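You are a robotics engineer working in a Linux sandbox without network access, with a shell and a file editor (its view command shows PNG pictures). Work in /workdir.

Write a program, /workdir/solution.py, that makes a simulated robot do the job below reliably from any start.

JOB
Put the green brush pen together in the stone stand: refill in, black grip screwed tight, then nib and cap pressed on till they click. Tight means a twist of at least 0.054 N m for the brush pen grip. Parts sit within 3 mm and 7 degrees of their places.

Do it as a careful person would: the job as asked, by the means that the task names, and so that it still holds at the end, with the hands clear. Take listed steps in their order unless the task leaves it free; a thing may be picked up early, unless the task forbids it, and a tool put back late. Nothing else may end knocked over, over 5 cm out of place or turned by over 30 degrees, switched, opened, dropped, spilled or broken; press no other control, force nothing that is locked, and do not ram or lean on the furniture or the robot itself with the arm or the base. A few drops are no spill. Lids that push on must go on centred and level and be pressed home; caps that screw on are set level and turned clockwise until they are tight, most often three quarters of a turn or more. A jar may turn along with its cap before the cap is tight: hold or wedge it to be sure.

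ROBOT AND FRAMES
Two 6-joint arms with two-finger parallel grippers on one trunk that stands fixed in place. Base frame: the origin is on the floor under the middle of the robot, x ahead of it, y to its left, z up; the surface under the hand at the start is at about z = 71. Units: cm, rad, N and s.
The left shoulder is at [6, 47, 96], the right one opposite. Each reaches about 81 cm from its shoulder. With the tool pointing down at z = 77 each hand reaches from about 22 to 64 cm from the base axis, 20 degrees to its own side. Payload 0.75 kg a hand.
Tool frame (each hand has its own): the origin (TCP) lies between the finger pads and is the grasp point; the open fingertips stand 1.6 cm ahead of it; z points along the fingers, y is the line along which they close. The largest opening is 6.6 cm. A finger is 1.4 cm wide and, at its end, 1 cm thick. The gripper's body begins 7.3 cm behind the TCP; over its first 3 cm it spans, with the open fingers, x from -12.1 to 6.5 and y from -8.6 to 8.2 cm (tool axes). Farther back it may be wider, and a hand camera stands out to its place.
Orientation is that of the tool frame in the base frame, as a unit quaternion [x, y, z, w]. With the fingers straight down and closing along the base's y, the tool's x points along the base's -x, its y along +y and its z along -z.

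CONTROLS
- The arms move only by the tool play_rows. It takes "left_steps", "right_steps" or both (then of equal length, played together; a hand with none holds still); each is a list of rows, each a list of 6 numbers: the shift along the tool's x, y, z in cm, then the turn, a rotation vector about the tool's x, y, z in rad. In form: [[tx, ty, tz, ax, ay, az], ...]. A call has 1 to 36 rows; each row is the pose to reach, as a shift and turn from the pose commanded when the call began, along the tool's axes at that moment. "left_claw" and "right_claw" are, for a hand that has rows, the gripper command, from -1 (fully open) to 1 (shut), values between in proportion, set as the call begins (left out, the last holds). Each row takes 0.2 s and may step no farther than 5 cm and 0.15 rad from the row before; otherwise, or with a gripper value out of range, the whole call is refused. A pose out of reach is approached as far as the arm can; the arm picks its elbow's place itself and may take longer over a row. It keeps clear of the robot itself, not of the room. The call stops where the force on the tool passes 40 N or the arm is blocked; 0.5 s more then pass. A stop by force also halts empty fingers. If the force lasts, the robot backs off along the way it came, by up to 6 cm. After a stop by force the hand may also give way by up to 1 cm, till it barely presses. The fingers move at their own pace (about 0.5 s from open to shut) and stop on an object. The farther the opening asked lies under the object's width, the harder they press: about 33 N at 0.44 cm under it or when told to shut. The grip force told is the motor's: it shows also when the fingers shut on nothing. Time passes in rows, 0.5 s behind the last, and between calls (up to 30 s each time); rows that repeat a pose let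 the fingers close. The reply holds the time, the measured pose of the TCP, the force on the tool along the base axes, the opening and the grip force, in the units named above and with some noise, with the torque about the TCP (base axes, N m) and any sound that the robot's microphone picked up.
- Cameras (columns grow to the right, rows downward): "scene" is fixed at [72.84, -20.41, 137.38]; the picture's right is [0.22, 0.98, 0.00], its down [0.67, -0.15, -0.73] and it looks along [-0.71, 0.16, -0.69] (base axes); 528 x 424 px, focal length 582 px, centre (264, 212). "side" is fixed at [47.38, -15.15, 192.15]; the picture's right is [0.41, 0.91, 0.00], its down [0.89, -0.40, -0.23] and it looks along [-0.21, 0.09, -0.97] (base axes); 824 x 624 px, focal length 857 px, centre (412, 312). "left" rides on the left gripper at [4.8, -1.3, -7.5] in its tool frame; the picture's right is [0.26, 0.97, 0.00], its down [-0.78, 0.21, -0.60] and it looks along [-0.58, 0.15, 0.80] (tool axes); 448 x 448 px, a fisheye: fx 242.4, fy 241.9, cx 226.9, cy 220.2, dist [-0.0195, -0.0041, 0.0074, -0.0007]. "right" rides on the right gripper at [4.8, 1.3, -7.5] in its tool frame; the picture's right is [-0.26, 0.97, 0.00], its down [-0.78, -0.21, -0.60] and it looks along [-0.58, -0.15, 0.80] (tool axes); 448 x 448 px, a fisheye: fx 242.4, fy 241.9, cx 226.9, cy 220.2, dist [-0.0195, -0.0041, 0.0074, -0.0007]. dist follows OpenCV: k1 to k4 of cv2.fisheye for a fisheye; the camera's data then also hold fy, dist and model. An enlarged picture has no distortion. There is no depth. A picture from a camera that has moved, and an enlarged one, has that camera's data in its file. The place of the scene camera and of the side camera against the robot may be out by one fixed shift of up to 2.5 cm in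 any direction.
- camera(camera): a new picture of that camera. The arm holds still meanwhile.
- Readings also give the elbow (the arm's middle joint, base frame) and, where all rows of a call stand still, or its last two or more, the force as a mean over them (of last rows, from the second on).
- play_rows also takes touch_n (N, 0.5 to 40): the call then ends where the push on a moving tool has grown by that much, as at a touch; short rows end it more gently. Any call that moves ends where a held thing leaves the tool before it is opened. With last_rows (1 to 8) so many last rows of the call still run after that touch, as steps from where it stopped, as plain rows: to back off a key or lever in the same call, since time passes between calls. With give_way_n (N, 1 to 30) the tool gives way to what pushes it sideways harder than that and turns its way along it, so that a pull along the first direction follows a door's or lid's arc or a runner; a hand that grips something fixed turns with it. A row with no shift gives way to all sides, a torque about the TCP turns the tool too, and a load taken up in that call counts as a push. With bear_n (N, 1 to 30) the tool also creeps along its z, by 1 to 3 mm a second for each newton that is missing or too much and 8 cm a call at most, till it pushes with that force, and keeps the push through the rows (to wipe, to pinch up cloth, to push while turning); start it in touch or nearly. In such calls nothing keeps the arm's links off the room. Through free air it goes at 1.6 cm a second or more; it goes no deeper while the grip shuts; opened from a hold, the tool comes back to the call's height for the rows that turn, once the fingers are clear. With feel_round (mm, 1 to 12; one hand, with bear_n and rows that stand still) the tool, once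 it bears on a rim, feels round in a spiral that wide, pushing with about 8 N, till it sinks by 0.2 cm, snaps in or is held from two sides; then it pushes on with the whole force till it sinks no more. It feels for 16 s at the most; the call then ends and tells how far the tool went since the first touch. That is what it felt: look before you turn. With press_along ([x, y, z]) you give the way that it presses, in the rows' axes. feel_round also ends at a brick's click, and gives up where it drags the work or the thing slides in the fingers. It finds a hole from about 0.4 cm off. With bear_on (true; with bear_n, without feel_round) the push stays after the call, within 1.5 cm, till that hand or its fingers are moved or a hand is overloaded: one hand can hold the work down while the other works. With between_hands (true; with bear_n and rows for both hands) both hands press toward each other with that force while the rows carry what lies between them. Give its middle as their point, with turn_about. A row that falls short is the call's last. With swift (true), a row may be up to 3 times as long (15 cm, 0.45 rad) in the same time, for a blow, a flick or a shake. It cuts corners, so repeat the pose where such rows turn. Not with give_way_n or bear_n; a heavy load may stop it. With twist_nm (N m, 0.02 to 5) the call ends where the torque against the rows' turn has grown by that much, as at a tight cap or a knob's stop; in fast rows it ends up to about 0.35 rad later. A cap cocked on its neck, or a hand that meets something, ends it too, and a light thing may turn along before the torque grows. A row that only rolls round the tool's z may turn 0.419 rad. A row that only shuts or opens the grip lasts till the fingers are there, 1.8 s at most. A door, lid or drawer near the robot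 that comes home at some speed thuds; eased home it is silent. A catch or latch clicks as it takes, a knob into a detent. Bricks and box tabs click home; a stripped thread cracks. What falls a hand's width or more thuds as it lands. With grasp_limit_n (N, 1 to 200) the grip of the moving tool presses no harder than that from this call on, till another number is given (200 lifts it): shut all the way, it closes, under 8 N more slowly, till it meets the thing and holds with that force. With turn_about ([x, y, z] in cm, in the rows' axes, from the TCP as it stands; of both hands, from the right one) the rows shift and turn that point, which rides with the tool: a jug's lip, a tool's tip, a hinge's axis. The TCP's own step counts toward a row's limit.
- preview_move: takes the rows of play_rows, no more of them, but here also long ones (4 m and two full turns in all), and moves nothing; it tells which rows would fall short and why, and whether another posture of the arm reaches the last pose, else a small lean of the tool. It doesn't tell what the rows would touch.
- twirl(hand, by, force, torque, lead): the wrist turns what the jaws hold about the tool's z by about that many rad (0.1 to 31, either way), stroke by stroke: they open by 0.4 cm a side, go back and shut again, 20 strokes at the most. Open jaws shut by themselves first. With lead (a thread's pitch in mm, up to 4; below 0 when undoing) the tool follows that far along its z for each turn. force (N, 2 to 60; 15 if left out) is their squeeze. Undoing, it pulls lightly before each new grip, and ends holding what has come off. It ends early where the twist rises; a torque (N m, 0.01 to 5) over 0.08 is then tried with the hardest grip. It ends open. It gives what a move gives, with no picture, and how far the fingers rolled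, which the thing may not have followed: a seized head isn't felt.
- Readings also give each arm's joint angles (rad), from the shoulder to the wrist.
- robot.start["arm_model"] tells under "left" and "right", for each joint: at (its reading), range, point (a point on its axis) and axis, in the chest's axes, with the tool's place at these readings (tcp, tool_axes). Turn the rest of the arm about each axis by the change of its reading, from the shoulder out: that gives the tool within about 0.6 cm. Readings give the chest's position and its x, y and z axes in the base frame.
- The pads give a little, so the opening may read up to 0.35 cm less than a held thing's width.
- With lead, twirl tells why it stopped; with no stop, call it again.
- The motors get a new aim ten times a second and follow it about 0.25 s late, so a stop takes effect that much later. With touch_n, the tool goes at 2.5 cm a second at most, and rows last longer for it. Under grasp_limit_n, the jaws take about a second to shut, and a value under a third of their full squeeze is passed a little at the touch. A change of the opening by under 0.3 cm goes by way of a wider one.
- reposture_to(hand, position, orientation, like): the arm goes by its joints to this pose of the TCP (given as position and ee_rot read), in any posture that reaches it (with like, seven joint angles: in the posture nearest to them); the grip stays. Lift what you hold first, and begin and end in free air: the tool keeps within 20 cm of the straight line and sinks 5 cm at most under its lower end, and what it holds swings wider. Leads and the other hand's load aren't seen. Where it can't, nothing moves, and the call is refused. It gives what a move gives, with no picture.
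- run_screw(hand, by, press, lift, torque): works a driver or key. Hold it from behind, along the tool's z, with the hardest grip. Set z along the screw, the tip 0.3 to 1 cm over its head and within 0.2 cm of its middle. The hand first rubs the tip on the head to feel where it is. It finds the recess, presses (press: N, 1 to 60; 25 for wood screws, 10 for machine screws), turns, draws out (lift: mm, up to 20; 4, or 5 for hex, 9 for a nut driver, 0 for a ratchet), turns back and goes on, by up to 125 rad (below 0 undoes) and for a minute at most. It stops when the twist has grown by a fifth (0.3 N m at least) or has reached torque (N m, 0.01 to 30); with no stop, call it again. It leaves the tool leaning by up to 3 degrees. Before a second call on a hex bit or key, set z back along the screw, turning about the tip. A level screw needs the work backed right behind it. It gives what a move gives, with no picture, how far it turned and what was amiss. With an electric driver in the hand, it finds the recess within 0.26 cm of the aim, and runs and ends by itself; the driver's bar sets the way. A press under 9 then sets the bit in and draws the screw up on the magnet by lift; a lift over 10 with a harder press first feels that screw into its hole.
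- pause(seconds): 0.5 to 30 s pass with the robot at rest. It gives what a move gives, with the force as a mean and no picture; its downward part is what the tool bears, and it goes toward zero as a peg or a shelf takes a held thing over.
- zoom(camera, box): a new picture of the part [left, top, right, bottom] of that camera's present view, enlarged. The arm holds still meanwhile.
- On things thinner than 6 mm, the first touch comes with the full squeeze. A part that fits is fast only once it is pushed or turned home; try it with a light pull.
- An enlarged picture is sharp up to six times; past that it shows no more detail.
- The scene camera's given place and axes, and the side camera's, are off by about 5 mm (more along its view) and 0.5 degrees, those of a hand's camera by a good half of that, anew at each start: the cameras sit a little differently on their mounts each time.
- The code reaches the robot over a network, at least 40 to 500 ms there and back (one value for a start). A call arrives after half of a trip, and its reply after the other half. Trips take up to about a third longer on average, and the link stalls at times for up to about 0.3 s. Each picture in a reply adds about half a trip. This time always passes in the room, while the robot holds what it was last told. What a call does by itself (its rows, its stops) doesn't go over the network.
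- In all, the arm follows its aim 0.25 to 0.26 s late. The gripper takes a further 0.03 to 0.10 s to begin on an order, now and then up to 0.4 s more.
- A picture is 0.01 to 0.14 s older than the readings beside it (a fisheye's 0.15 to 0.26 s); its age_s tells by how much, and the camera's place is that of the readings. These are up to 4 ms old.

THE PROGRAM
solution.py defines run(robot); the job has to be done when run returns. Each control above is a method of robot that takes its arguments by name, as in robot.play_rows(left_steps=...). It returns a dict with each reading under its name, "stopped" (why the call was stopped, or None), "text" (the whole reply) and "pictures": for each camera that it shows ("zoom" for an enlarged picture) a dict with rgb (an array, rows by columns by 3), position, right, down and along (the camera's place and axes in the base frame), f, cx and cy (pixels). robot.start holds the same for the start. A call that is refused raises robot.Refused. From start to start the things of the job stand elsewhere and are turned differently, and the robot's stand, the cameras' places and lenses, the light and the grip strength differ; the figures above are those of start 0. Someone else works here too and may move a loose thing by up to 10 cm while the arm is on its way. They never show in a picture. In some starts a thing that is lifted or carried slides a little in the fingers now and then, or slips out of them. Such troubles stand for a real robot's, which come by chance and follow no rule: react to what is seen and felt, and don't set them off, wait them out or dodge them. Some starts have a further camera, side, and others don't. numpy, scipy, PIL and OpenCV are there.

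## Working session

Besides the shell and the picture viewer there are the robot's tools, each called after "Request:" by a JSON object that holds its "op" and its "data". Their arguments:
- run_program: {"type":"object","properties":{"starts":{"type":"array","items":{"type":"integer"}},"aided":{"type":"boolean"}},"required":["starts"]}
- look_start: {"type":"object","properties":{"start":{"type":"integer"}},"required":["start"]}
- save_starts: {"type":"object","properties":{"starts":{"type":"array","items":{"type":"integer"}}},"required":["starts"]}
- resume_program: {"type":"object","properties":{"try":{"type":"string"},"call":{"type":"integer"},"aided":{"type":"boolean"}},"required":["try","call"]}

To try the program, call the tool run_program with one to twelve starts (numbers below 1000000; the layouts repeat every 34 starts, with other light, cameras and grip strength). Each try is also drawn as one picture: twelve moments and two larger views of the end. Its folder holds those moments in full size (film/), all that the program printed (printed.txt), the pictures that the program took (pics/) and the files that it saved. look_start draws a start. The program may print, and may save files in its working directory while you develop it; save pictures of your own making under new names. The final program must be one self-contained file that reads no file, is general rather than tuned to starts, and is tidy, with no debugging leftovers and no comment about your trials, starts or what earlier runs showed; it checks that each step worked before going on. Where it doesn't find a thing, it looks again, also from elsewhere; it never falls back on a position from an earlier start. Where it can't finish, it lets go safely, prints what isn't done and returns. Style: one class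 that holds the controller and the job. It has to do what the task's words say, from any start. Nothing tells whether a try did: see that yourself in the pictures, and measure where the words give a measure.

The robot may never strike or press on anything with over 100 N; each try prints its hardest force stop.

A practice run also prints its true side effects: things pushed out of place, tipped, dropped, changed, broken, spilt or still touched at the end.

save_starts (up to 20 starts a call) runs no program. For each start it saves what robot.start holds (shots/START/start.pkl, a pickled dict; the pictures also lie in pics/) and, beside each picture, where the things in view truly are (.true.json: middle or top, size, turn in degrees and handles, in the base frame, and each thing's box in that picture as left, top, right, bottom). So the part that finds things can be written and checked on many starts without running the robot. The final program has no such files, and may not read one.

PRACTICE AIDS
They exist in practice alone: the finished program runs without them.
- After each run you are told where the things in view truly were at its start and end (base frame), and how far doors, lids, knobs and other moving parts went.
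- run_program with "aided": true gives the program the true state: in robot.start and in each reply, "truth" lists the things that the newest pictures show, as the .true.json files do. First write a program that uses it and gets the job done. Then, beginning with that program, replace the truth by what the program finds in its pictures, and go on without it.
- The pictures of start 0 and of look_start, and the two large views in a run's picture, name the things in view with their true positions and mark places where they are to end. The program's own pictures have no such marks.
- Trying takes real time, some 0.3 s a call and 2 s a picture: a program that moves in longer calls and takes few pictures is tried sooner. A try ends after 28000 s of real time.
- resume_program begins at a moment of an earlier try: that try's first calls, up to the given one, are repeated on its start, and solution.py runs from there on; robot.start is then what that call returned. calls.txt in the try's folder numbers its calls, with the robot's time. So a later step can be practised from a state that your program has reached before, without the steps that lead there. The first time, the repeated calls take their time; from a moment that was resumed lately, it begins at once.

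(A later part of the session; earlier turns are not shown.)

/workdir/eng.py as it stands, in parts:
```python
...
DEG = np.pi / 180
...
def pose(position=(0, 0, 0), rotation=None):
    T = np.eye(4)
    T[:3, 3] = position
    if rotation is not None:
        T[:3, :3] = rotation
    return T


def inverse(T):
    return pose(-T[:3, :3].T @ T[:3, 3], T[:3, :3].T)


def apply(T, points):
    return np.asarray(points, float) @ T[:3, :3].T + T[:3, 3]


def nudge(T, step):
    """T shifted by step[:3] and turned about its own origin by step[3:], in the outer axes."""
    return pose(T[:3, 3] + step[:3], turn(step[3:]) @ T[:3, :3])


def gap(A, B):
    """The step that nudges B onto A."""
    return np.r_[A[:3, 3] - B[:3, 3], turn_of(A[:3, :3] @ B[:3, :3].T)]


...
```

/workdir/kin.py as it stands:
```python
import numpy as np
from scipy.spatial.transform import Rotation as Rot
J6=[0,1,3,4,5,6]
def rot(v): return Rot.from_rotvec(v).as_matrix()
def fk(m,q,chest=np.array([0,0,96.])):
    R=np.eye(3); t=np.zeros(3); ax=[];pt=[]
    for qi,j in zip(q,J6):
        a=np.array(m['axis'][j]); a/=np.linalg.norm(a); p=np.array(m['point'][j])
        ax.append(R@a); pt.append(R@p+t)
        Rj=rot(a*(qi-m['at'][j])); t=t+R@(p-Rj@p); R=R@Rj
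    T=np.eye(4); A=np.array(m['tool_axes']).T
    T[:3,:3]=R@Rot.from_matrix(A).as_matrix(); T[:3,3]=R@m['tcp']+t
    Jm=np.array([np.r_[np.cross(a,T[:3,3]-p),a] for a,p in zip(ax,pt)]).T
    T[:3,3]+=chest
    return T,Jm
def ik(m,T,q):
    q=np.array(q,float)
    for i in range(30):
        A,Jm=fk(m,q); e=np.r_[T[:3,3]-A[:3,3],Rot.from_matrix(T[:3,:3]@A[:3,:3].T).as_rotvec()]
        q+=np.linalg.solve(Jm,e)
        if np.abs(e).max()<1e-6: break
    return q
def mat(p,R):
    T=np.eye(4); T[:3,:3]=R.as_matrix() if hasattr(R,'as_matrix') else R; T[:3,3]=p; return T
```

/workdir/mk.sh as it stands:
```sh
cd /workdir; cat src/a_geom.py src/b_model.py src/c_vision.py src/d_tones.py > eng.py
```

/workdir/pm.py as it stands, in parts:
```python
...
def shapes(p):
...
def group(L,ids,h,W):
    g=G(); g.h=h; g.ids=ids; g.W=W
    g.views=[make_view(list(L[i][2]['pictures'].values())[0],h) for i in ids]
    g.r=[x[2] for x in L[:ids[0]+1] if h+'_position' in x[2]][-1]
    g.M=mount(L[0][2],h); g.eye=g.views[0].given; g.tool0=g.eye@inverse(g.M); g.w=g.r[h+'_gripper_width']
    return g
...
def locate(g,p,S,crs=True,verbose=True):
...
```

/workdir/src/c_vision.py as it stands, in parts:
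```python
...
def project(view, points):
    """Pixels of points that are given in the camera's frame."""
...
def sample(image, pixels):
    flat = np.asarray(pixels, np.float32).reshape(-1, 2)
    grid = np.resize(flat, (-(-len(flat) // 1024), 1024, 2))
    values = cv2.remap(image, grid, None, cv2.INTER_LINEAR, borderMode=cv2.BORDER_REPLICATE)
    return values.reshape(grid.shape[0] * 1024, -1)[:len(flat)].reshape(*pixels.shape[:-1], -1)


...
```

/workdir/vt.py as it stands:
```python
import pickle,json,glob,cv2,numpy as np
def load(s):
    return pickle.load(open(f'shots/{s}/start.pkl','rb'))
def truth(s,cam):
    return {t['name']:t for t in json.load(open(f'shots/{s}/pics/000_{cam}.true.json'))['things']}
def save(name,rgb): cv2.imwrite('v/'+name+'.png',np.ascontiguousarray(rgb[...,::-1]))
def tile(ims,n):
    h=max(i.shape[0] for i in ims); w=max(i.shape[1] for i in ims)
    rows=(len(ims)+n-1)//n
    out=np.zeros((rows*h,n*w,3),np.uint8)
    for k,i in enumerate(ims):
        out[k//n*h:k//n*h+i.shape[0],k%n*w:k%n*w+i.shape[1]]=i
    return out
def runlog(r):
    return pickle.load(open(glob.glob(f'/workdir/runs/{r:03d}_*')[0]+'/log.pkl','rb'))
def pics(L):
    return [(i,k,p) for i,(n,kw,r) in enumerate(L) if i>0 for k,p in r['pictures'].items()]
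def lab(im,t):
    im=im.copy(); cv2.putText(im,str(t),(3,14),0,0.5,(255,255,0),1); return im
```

View /workdir/v/a.png

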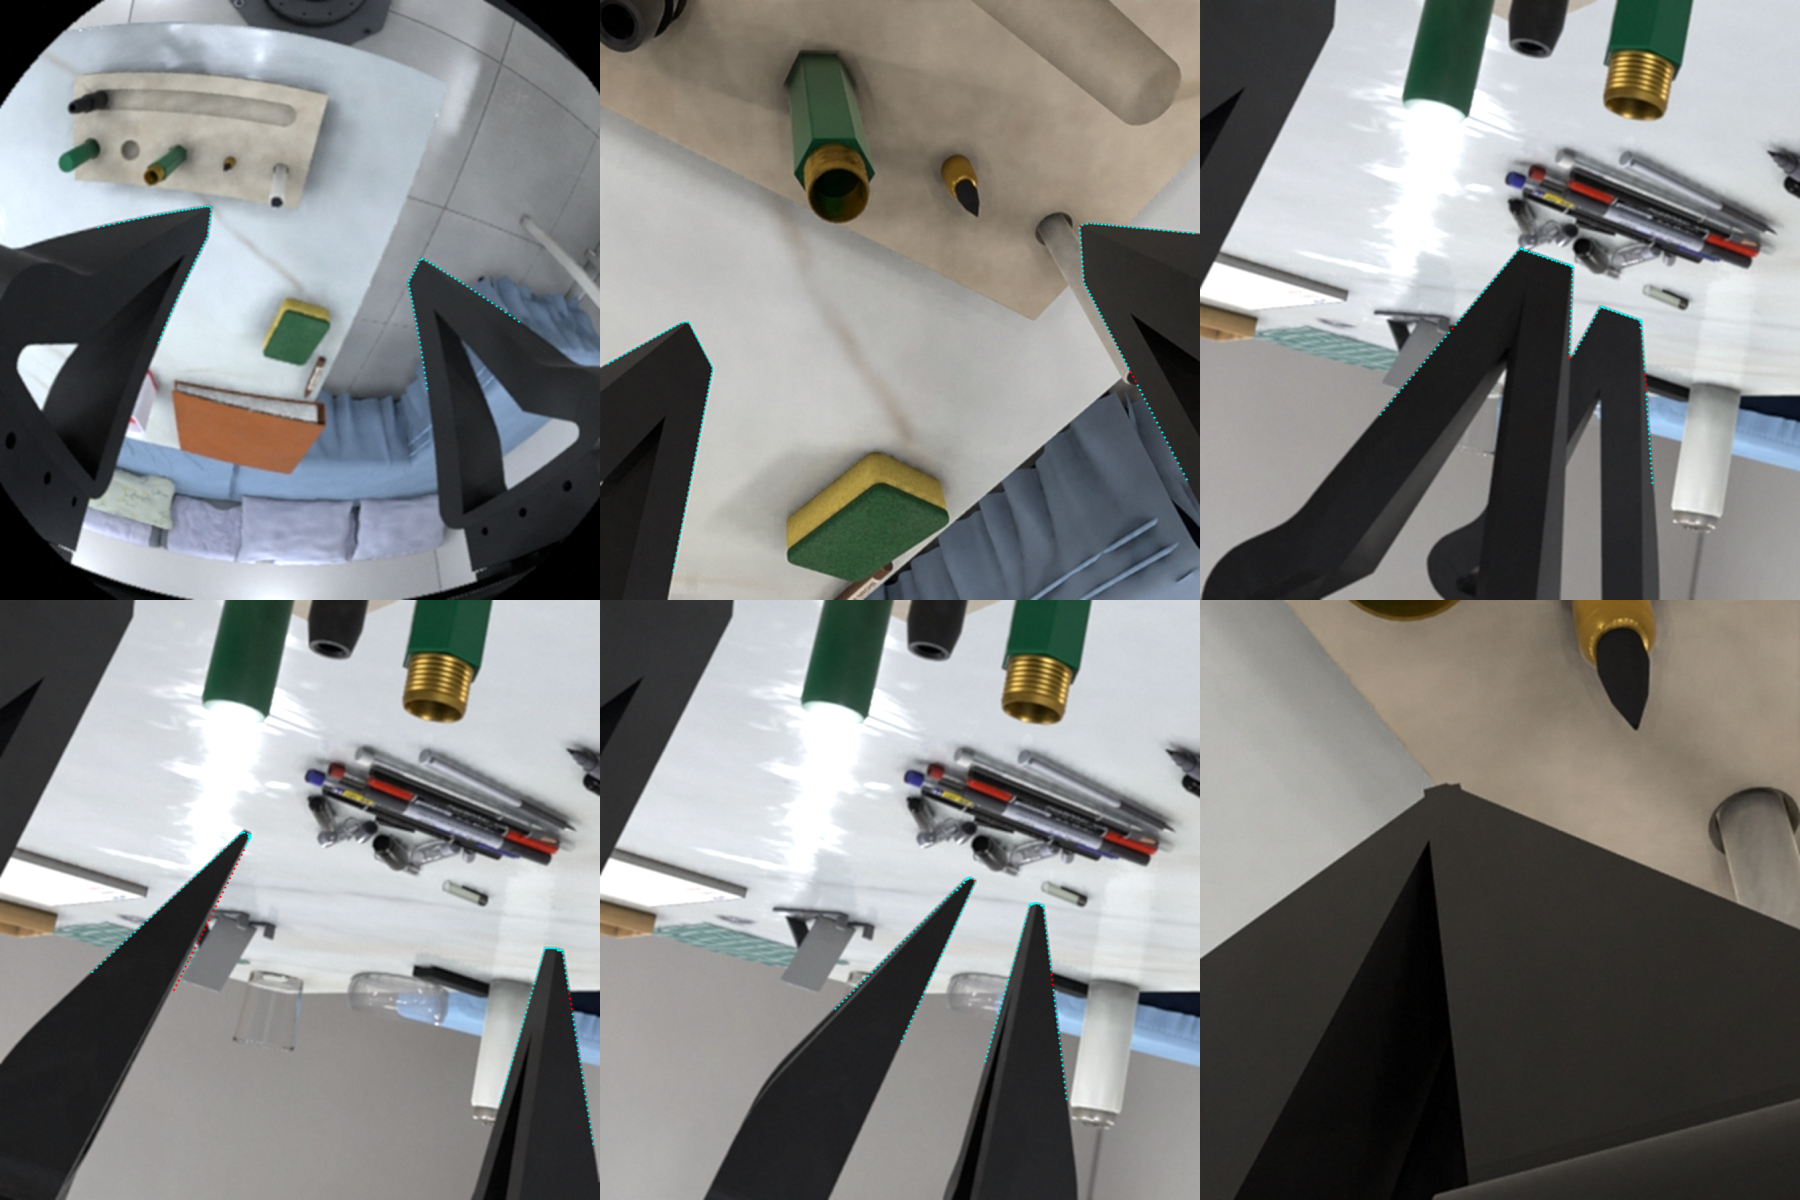

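```bash
cd /workdir
cat > a3.py <<'E'
from pm import *
import kin
p=pickle.load(open('p2.pkl','rb')); S=shapes(p)
L=runlog(6); W=pose([39,-2,75.6]); Gs=[]
for ids in ([4,5,6,7],[10,11,12,13],[17],[20],[23],[26],[29],[32],[34],[36],[38],[40],[51,52],[63,64]):
    g=group(L,ids,'right',W); locate(g,p,S); Gs.append(g)
m=L[0][2]['arm_model']['right']
from scipy.optimize import least_squares
def res(x,mode):
    out=[]
    for g in Gs:
        q=np.array(g.r['right_joint angles'])[kin.J6]
        A=kin.fk(m,q)[0]; B=kin.fk(m,q+x[:6]*mode[0])[0]
        T=B@inverse(A)@g.tool0
        T=T@nudge(pose(),x[6:12]*mode[1]); T=nudge(T,x[12:18]*mode[2])
        out.append(gap(g.eye@inverse(g.M),T)*[1,1,1,57.3/3,57.3/3,57.3/3])
    return np.r_[np.ravel(out),x*[1,1,1,1,1,1,.01,.01,.01,1,1,1,.01,.01,.01,1,1,1]*.3]
for mode in ((1,0,0),(0,1,0),(0,0,1),(0,1,1),(1,1,0),(1,0,1),(1,1,1)):
    f=least_squares(res,np.zeros(18),args=(mode,)); r=f.fun[:-18].reshape(-1,6)*[1,1,1,3,3,3]
    print(mode,r.std(0),'dq',f.x[:6]/DEG,'tool',f.x[6:9],f.x[9:12]/DEG,'base',f.x[12:15],f.x[15:]/DEG)
print(r)
E
python3 a3.py
```

```text
right 4 [-0.22 -0.99 -0.24] [ 2.67  2.87 -3.62] 0.87 sd [0.02 0.01 0.02] [0.04 0.1  0.05] [ 1.09  0.37  2.13 -1.56  0.42  2.08]
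right 10 [-0.22 -0.77 -0.12] [ 2.8   3.48 -3.1 ] 0.87 sd [0.01 0.01 0.01] [0.04 0.07 0.06] [ 1.19  0.57  1.73 -1.13  0.54  1.68]
right 17 [-0.26  0.    0.58] [ 4.13  2.71 -2.5 ] 0.89 sd [0.08 0.07 0.05] [0.29 0.38 0.15] [ 0.95  0.54  1.42 -0.02  0.94  0.09]
right 20 [-0.27 -0.01  0.59] [ 4.13  2.81 -2.41] 0.88 sd [0.1  0.08 0.06] [0.3  0.43 0.16] [ 0.96  0.5   1.45 -0.03  0.93  0.1 ]
right 23 [-0.31  0.01  0.57] [ 4.13  2.69 -2.51] 0.87 sd [0.08 0.06 0.05] [0.28 0.38 0.15] [ 0.95  0.54  1.43 -0.03  0.94  0.1 ]
right 26 [-0.25 -0.04  0.53] [ 4.16  2.71 -2.41] 0.88 sd [0.11 0.08 0.06] [0.32 0.43 0.16] [ 0.95  0.5   1.44 -0.02  0.93  0.09]
right 29 [-0.26  0.02  0.59] [ 4.15  2.84 -2.31] 0.86 sd [0.1  0.08 0.06] [0.31 0.42 0.16] [ 0.95  0.5   1.42 -0.02  0.94  0.09]
right 32 [-0.29  0.02  0.56] [ 4.11  2.69 -2.54] 0.89 sd [0.09 0.07 0.05] [0.28 0.39 0.15] [ 0.95  0.53  1.44 -0.02  0.94  0.09]
right 34 [-0.49  0.12  0.48] [ 4.45  3.09 -1.51] 0.83 sd [0.08 0.08 0.05] [0.31 0.34 0.13] [ 0.94  0.82  0.88 -0.    1.44  0.07]
right 36 [ 0.06 -0.31  0.62] [ 3.96  2.39 -2.91] 0.87 sd [0.06 0.05 0.05] [0.27 0.32 0.18] [ 0.95  0.53  1.56 -0.07  0.56  0.13]
right 38 [-0.57  0.01  0.2 ] [ 4.04  2.85 -1.76] 0.92 sd [0.07 0.05 0.04] [0.23 0.33 0.14] [ 1.01  0.69  1.14 -0.24  1.18  1.09]
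right 40 [-0.09  0.07  0.76] [ 4.49  2.67 -2.17] 0.89 sd [0.07 0.09 0.07] [0.33 0.3  0.16] [ 0.87  0.67  1.18  0.22  1.13 -0.95]
right 51 [-0.35  0.05  0.53] [ 4.25  2.74 -2.13] 0.83 sd [0.03 0.02 0.03] [0.14 0.12 0.08] [ 0.94  0.68  1.18 -0.01  1.1   0.08]
right 63 [-0.25  0.    0.48] [ 4.12  3.06 -2.01] 0.87 sd [0.02 0.03 0.03] [0.12 0.11 0.07] [ 0.94  0.69  1.18 -0.01  1.1  -1.15]
(1, 0, 0) [0.06 0.16 0.07 0.19 0.3  0.13] dq [-1.18 -1.44  1.64  4.86 -1.69 -0.45] tool [0. 0. 0.] [0. 0. 0.] base [0. 0. 0.] [0. 0. 0.]
(0, 1, 0) [0.19 0.32 0.23 1.65 1.31 1.29] dq [0. 0. 0. 0. 0. 0.] tool [ 0.11  0.04 -0.52] [-3.02 -1.15  3.49] base [0. 0. 0.] [0. 0. 0.]
(0, 0, 1) [0.14 0.32 0.28 0.53 0.25 0.51] dq [0. 0. 0. 0. 0. 0.] tool [0. 0. 0.] [0. 0. 0.] base [-0.27 -0.13  0.44] [ 3.97  2.83 -2.42]
(0, 1, 1) [0.2  0.26 0.24 0.16 0.29 0.33] dq [0. 0. 0. 0. 0. 0.] tool [-0.04 -0.23 -0.57] [ 0.18 -0.02 -2.59] base [-0.33  0.08 -0.11] [ 4.55  3.51 -4.78]
(1, 1, 0) [0.07 0.07 0.08 0.17 0.12 0.1 ] dq [-1.16 -1.28  1.15  4.54 -1.27 -8.47] tool [0.2  0.07 0.09] [-0.5  -0.39  8.22] base [0. 0. 0.] [0. 0. 0.]
(1, 0, 1) [0.03 0.03 0.05 0.06 0.17 0.06] dq [-1.55 -0.17 -0.63  4.37 -1.05 -0.16] tool [ 0. -0.  0.] [ 0. -0.  0.] base [-0.9  -0.43 -0.11] [0.3  0.53 0.58]
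(1, 1, 1) [0.02 0.02 0.04 0.07 0.07 0.04] dq [-1.23 -0.1  -0.8   4.42 -1.    1.67] tool [ 0.05  0.02 -0.17] [-0.19 -0.24 -1.84] base [-0.61 -0.61 -0.27] [-0.03  0.57  0.22]
[[-0.02 -0.04 -0.07  0.12 -0.1   0.06]
 [ 0.01  0.01  0.04 -0.01  0.05 -0.06]
 [ 0.01 -0.    0.03 -0.05  0.01 -0.03]
 [ 0.02 -0.01  0.04 -0.05  0.07  0.02]
 [-0.03 -0.    0.04 -0.03 -0.02 -0.01]
 [ 0.02 -0.03 -0.03 -0.04  0.    0.01]
 [ 0.03  0.03  0.03 -0.05  0.09  0.04]
 [-0.02  0.01  0.03 -0.05  0.   -0.01]
 [-0.01  0.01  0.    0.03  0.17 -0.07]
 [ 0.    0.02  0.02 -0.05 -0.08  0.01]
 [-0.01 -0.   -0.    0.03 -0.11 -0.03]
 [-0.02  0.02 -0.06  0.17 -0.02  0.07]
 [-0.01  0.   -0.01 -0.04 -0.04 -0.04]
 [ 0.02 -0.01 -0.07  0.02 -0.02  0.05]]
```

```bash
cd /workdir; cat > a1.py <<'E'
from vt import *; from kin import *
np.set_printoptions(precision=2,suppress=True,linewidth=170)
for run in (5,6):
  L=runlog(run); st=L[0][2]; h='right'; m=st['arm_model'][h]
  C=mat(st[h+'_position'],Rot.from_quat(st[h+'_ee_rot'])); D=[]
  for i,(n,kw,r) in enumerate(L):
    if n!='play_rows' or h+'_steps' not in kw: continue
    row=np.array(kw[h+'_steps'][-1]); C=C@mat(row[:3],rot(row[3:]))
    q=np.array(r[h+'_joint angles'])[J6]
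    qc=ik(m,C,q); T,Jm=fk(m,q); Jm[:3]/=100
    F=np.array(r[h+'_ft_force']); Tq=np.array(r[h+'_wrist_torque'])
    D.append((qc-q,[Jm.T@np.r_[F,Tq+np.cross(-d*T[:3,2],F)] for d in (0,.1,.2)],q))
  e=np.array([d[0] for d in D]); tau=np.array([d[1] for d in D])
  for k in range(3):
    print(run,k,[(np.polyfit(e[:,j],tau[:,k,j],1).round(2).tolist(),float(np.corrcoef(e[:,j],tau[:,k,j])[0,1].round(2))) for j in range(6)])
  if run==6:
    for a,b in zip(e,tau): print(a*1e3,b[2])
E
python3 a1.py
```

```text
5 0 [([-96.97, -0.25], -0.71), ([-32.0, 0.26], -0.21), ([-413.11, 0.95], -0.93), ([31.35, -0.15], 0.58), ([317.99, 0.92], 0.67), ([2.9, 0.03], 0.35)]
5 1 [([-92.48, -0.24], -0.71), ([-84.26, -0.19], -0.73), ([-296.66, 0.81], -0.95), ([5.05, -0.02], 0.22), ([126.1, 0.35], 0.59), ([2.88, 0.03], 0.35)]
5 2 [([-87.99, -0.22], -0.72), ([-136.52, -0.65], -0.98), ([-180.21, 0.67], -0.95), ([-21.25, 0.1], -0.73), ([-65.79, -0.22], -0.89), ([2.87, 0.03], 0.35)]
6 0 [([-120.23, -0.06], -0.51), ([-16.02, 0.52], -0.11), ([-423.61, 0.79], -0.86), ([15.29, -0.06], 0.32), ([245.09, 1.15], 0.49), ([2.47, 0.0], 0.32)]
6 1 [([-88.46, -0.06], -0.51), ([-81.91, 0.0], -0.77), ([-298.23, 0.48], -0.89), ([1.04, -0.03], 0.05), ([104.79, 0.56], 0.46), ([2.45, 0.0], 0.32)]
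6 2 [([-56.69, -0.07], -0.42), ([-147.8, -0.52], -0.97), ([-172.84, 0.18], -0.93), ([-13.22, -0.01], -0.58), ([-35.51, -0.03], -0.63), ([2.42, 0.0], 0.32)]
[ -6.73   9.68  13.11  -8.92 -14.57   5.4 ] [-0.29 -1.68 -1.73  0.1   0.32  0.07]
[ 2.49 12.36  5.7   7.07 -1.08 -7.82] [ 0.02 -1.7  -1.71  0.11  0.38  0.09]
[ 4.35  8.04 -7.1   5.7   2.44 -9.77] [-0.46 -2.17  2.16 -0.09 -0.29 -0.04]
[ 3.64  9.68  8.22 -8.94 -9.22 13.42] [ 0.03 -1.79 -1.19  0.1   0.31  0.06]
[ -1.97  -5.02 -12.54   4.51   7.23  -5.76] [ 0.44  0.29  2.33 -0.1  -0.3  -0.04]
[ -2.24  16.06 -18.79   1.94   5.76  -4.87] [-0.03 -2.15  2.39 -0.09 -0.02 -0.04]
[  3.03 -22.82   8.27  -1.99  -0.78   2.09] [-0.75  2.46 -1.63  0.06  0.29 -0.01]
[  2.95 -26.67   6.26  -0.79   1.13   1.56] [-0.5   3.81 -1.46  0.13  0.38  0.07]
[ -1.97   9.18 -14.73   4.01   8.22  -4.91] [ 0.42 -1.44  2.12 -0.11 -0.31 -0.01]
[  3.4   12.61 -12.87  -1.5    6.55   3.46] [-0.38 -1.68  2.47  0.09 -0.29  0.03]
[ -0.97 -25.82   4.27   2.01  -2.78  -2.91] [ 0.36  3.48 -1.49 -0.1   0.35 -0.03]
[ -2.99 -26.89   6.9    2.51  -3.84  -5.  ] [ 0.1   3.74 -1.42 -0.1   0.36 -0.02]
[  5.03  10.18 -11.73  -2.99   4.22   6.09] [-0.11 -1.91  2.23  0.08 -0.3   0.03]
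[  3.03 -14.4  -12.59  -2.03   2.65   2.4 ] [-0.22  2.08  2.3   0.03 -0.3   0.01]
[ 1.03 10.18  6.27 -1.99 -3.78  2.09] [-0.3  -1.45 -1.9   0.08  0.36 -0.01]
[ 1.03 10.98  7.23 -3.06 -4.51  1.85] [-0.62 -1.38 -1.36  0.06  0.34  0.01]
[  1.03 -17.82  -9.73  -1.99   3.22   0.09] [ 0.35  2.08  2.37  0.01 -0.33  0.01]
[-1.    7.84 -2.68  3.04 -0.67 -3.54] [ 0.12 -2.5   1.54 -0.12 -0.32  0.02]
[  3.22 -30.95   9.37  -5.39  -7.88  -0.81] [-0.35  4.28 -1.4   0.08  0.31  0.05]
[ 2.83  7.49 -6.03 -0.69 -0.03  7.26] [ 0.23 -2.41  1.81 -0.1  -0.32 -0.06]
[ -2.3   11.5  -13.81   5.23   6.75  -8.67] [ 0.58 -2.29  2.1  -0.09 -0.34 -0.02]
[ 1.32  5.7  -3.44 -1.48 -2.86 -3.19] [-0.51 -2.47  1.84  0.09 -0.34  0.02]
[ 0.32  3.7   2.56  0.52 -2.86 -3.19] [-0.21 -1.29  0.3  -0.02  0.19 -0.01]
[ 0.3   3.65  2.66 -1.19  2.03  1.72] [ 0.06 -1.15 -0.26 -0.12 -0.18 -0.05]
[ 1.45  1.71  2.54 -0.34 -3.29 -2.41] [-0.18 -1.62  0.4  -0.1  -0.02 -0.01]
[ 1.45 -0.29  3.54 -0.34 -1.29 -2.41] [-0.36 -1.04 -0.09 -0.02  0.07 -0.03]
[ 1.36 -1.26  3.49  0.15 -4.87 -1.32] [-0.58 -0.93  0.3  -0.   -0.29 -0.01]
```

```bash
cd /workdir
cat > a4.py <<'E'
from pm import *
p=pickle.load(open('p2.pkl','rb')); S=shapes(p)
L=runlog(6); W=pose([39,-2,75.6]); ims=[]
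for o,r in (([54,55,56],[57,58]),([60,61,62],[63,64])):
    go=group(L,o,'left',W); gr=group(L,r,'right',W); locate(go,p,S,verbose=False); locate(gr,p,S,verbose=False)
    T=gr.eye@inverse(gr.M); v=go.views[2]
    a,b=np.meshgrid(np.arange(-15,12,1/30),np.arange(-24,3,1/30))
    X=np.stack([a,0*a,b] if not ims else [0*a,a,b],-1)
    im=sample(v.rgb.astype(np.float32),project(v,apply(inverse(go.eye)@T,X)))
    im=np.clip((im/255)**.5*300,0,255).astype(np.uint8).copy()
    for k in range(-14,12,2):
        x=(k+15)*30; cv2.line(im,(x,0),(x,810),(255,0,0),1); cv2.putText(im,str(k),(x+2,805),0,.4,(0,0,255))
    for k in range(-22,3,2):
        y=(k+24)*30; cv2.line(im,(0,y),(810,y),(255,0,0),1); cv2.putText(im,str(k),(2,y-2),0,.4,(0,0,255))
    print('eye in tool',(inverse(T)@go.eye)[:3,3]); ims.append(im)
save('a',tile(ims,2))
E
python3 a4.py
```

```text
eye in tool [ 2.35 24.61 -0.42]
eye in tool [-24.72   2.52  -0.42]
```

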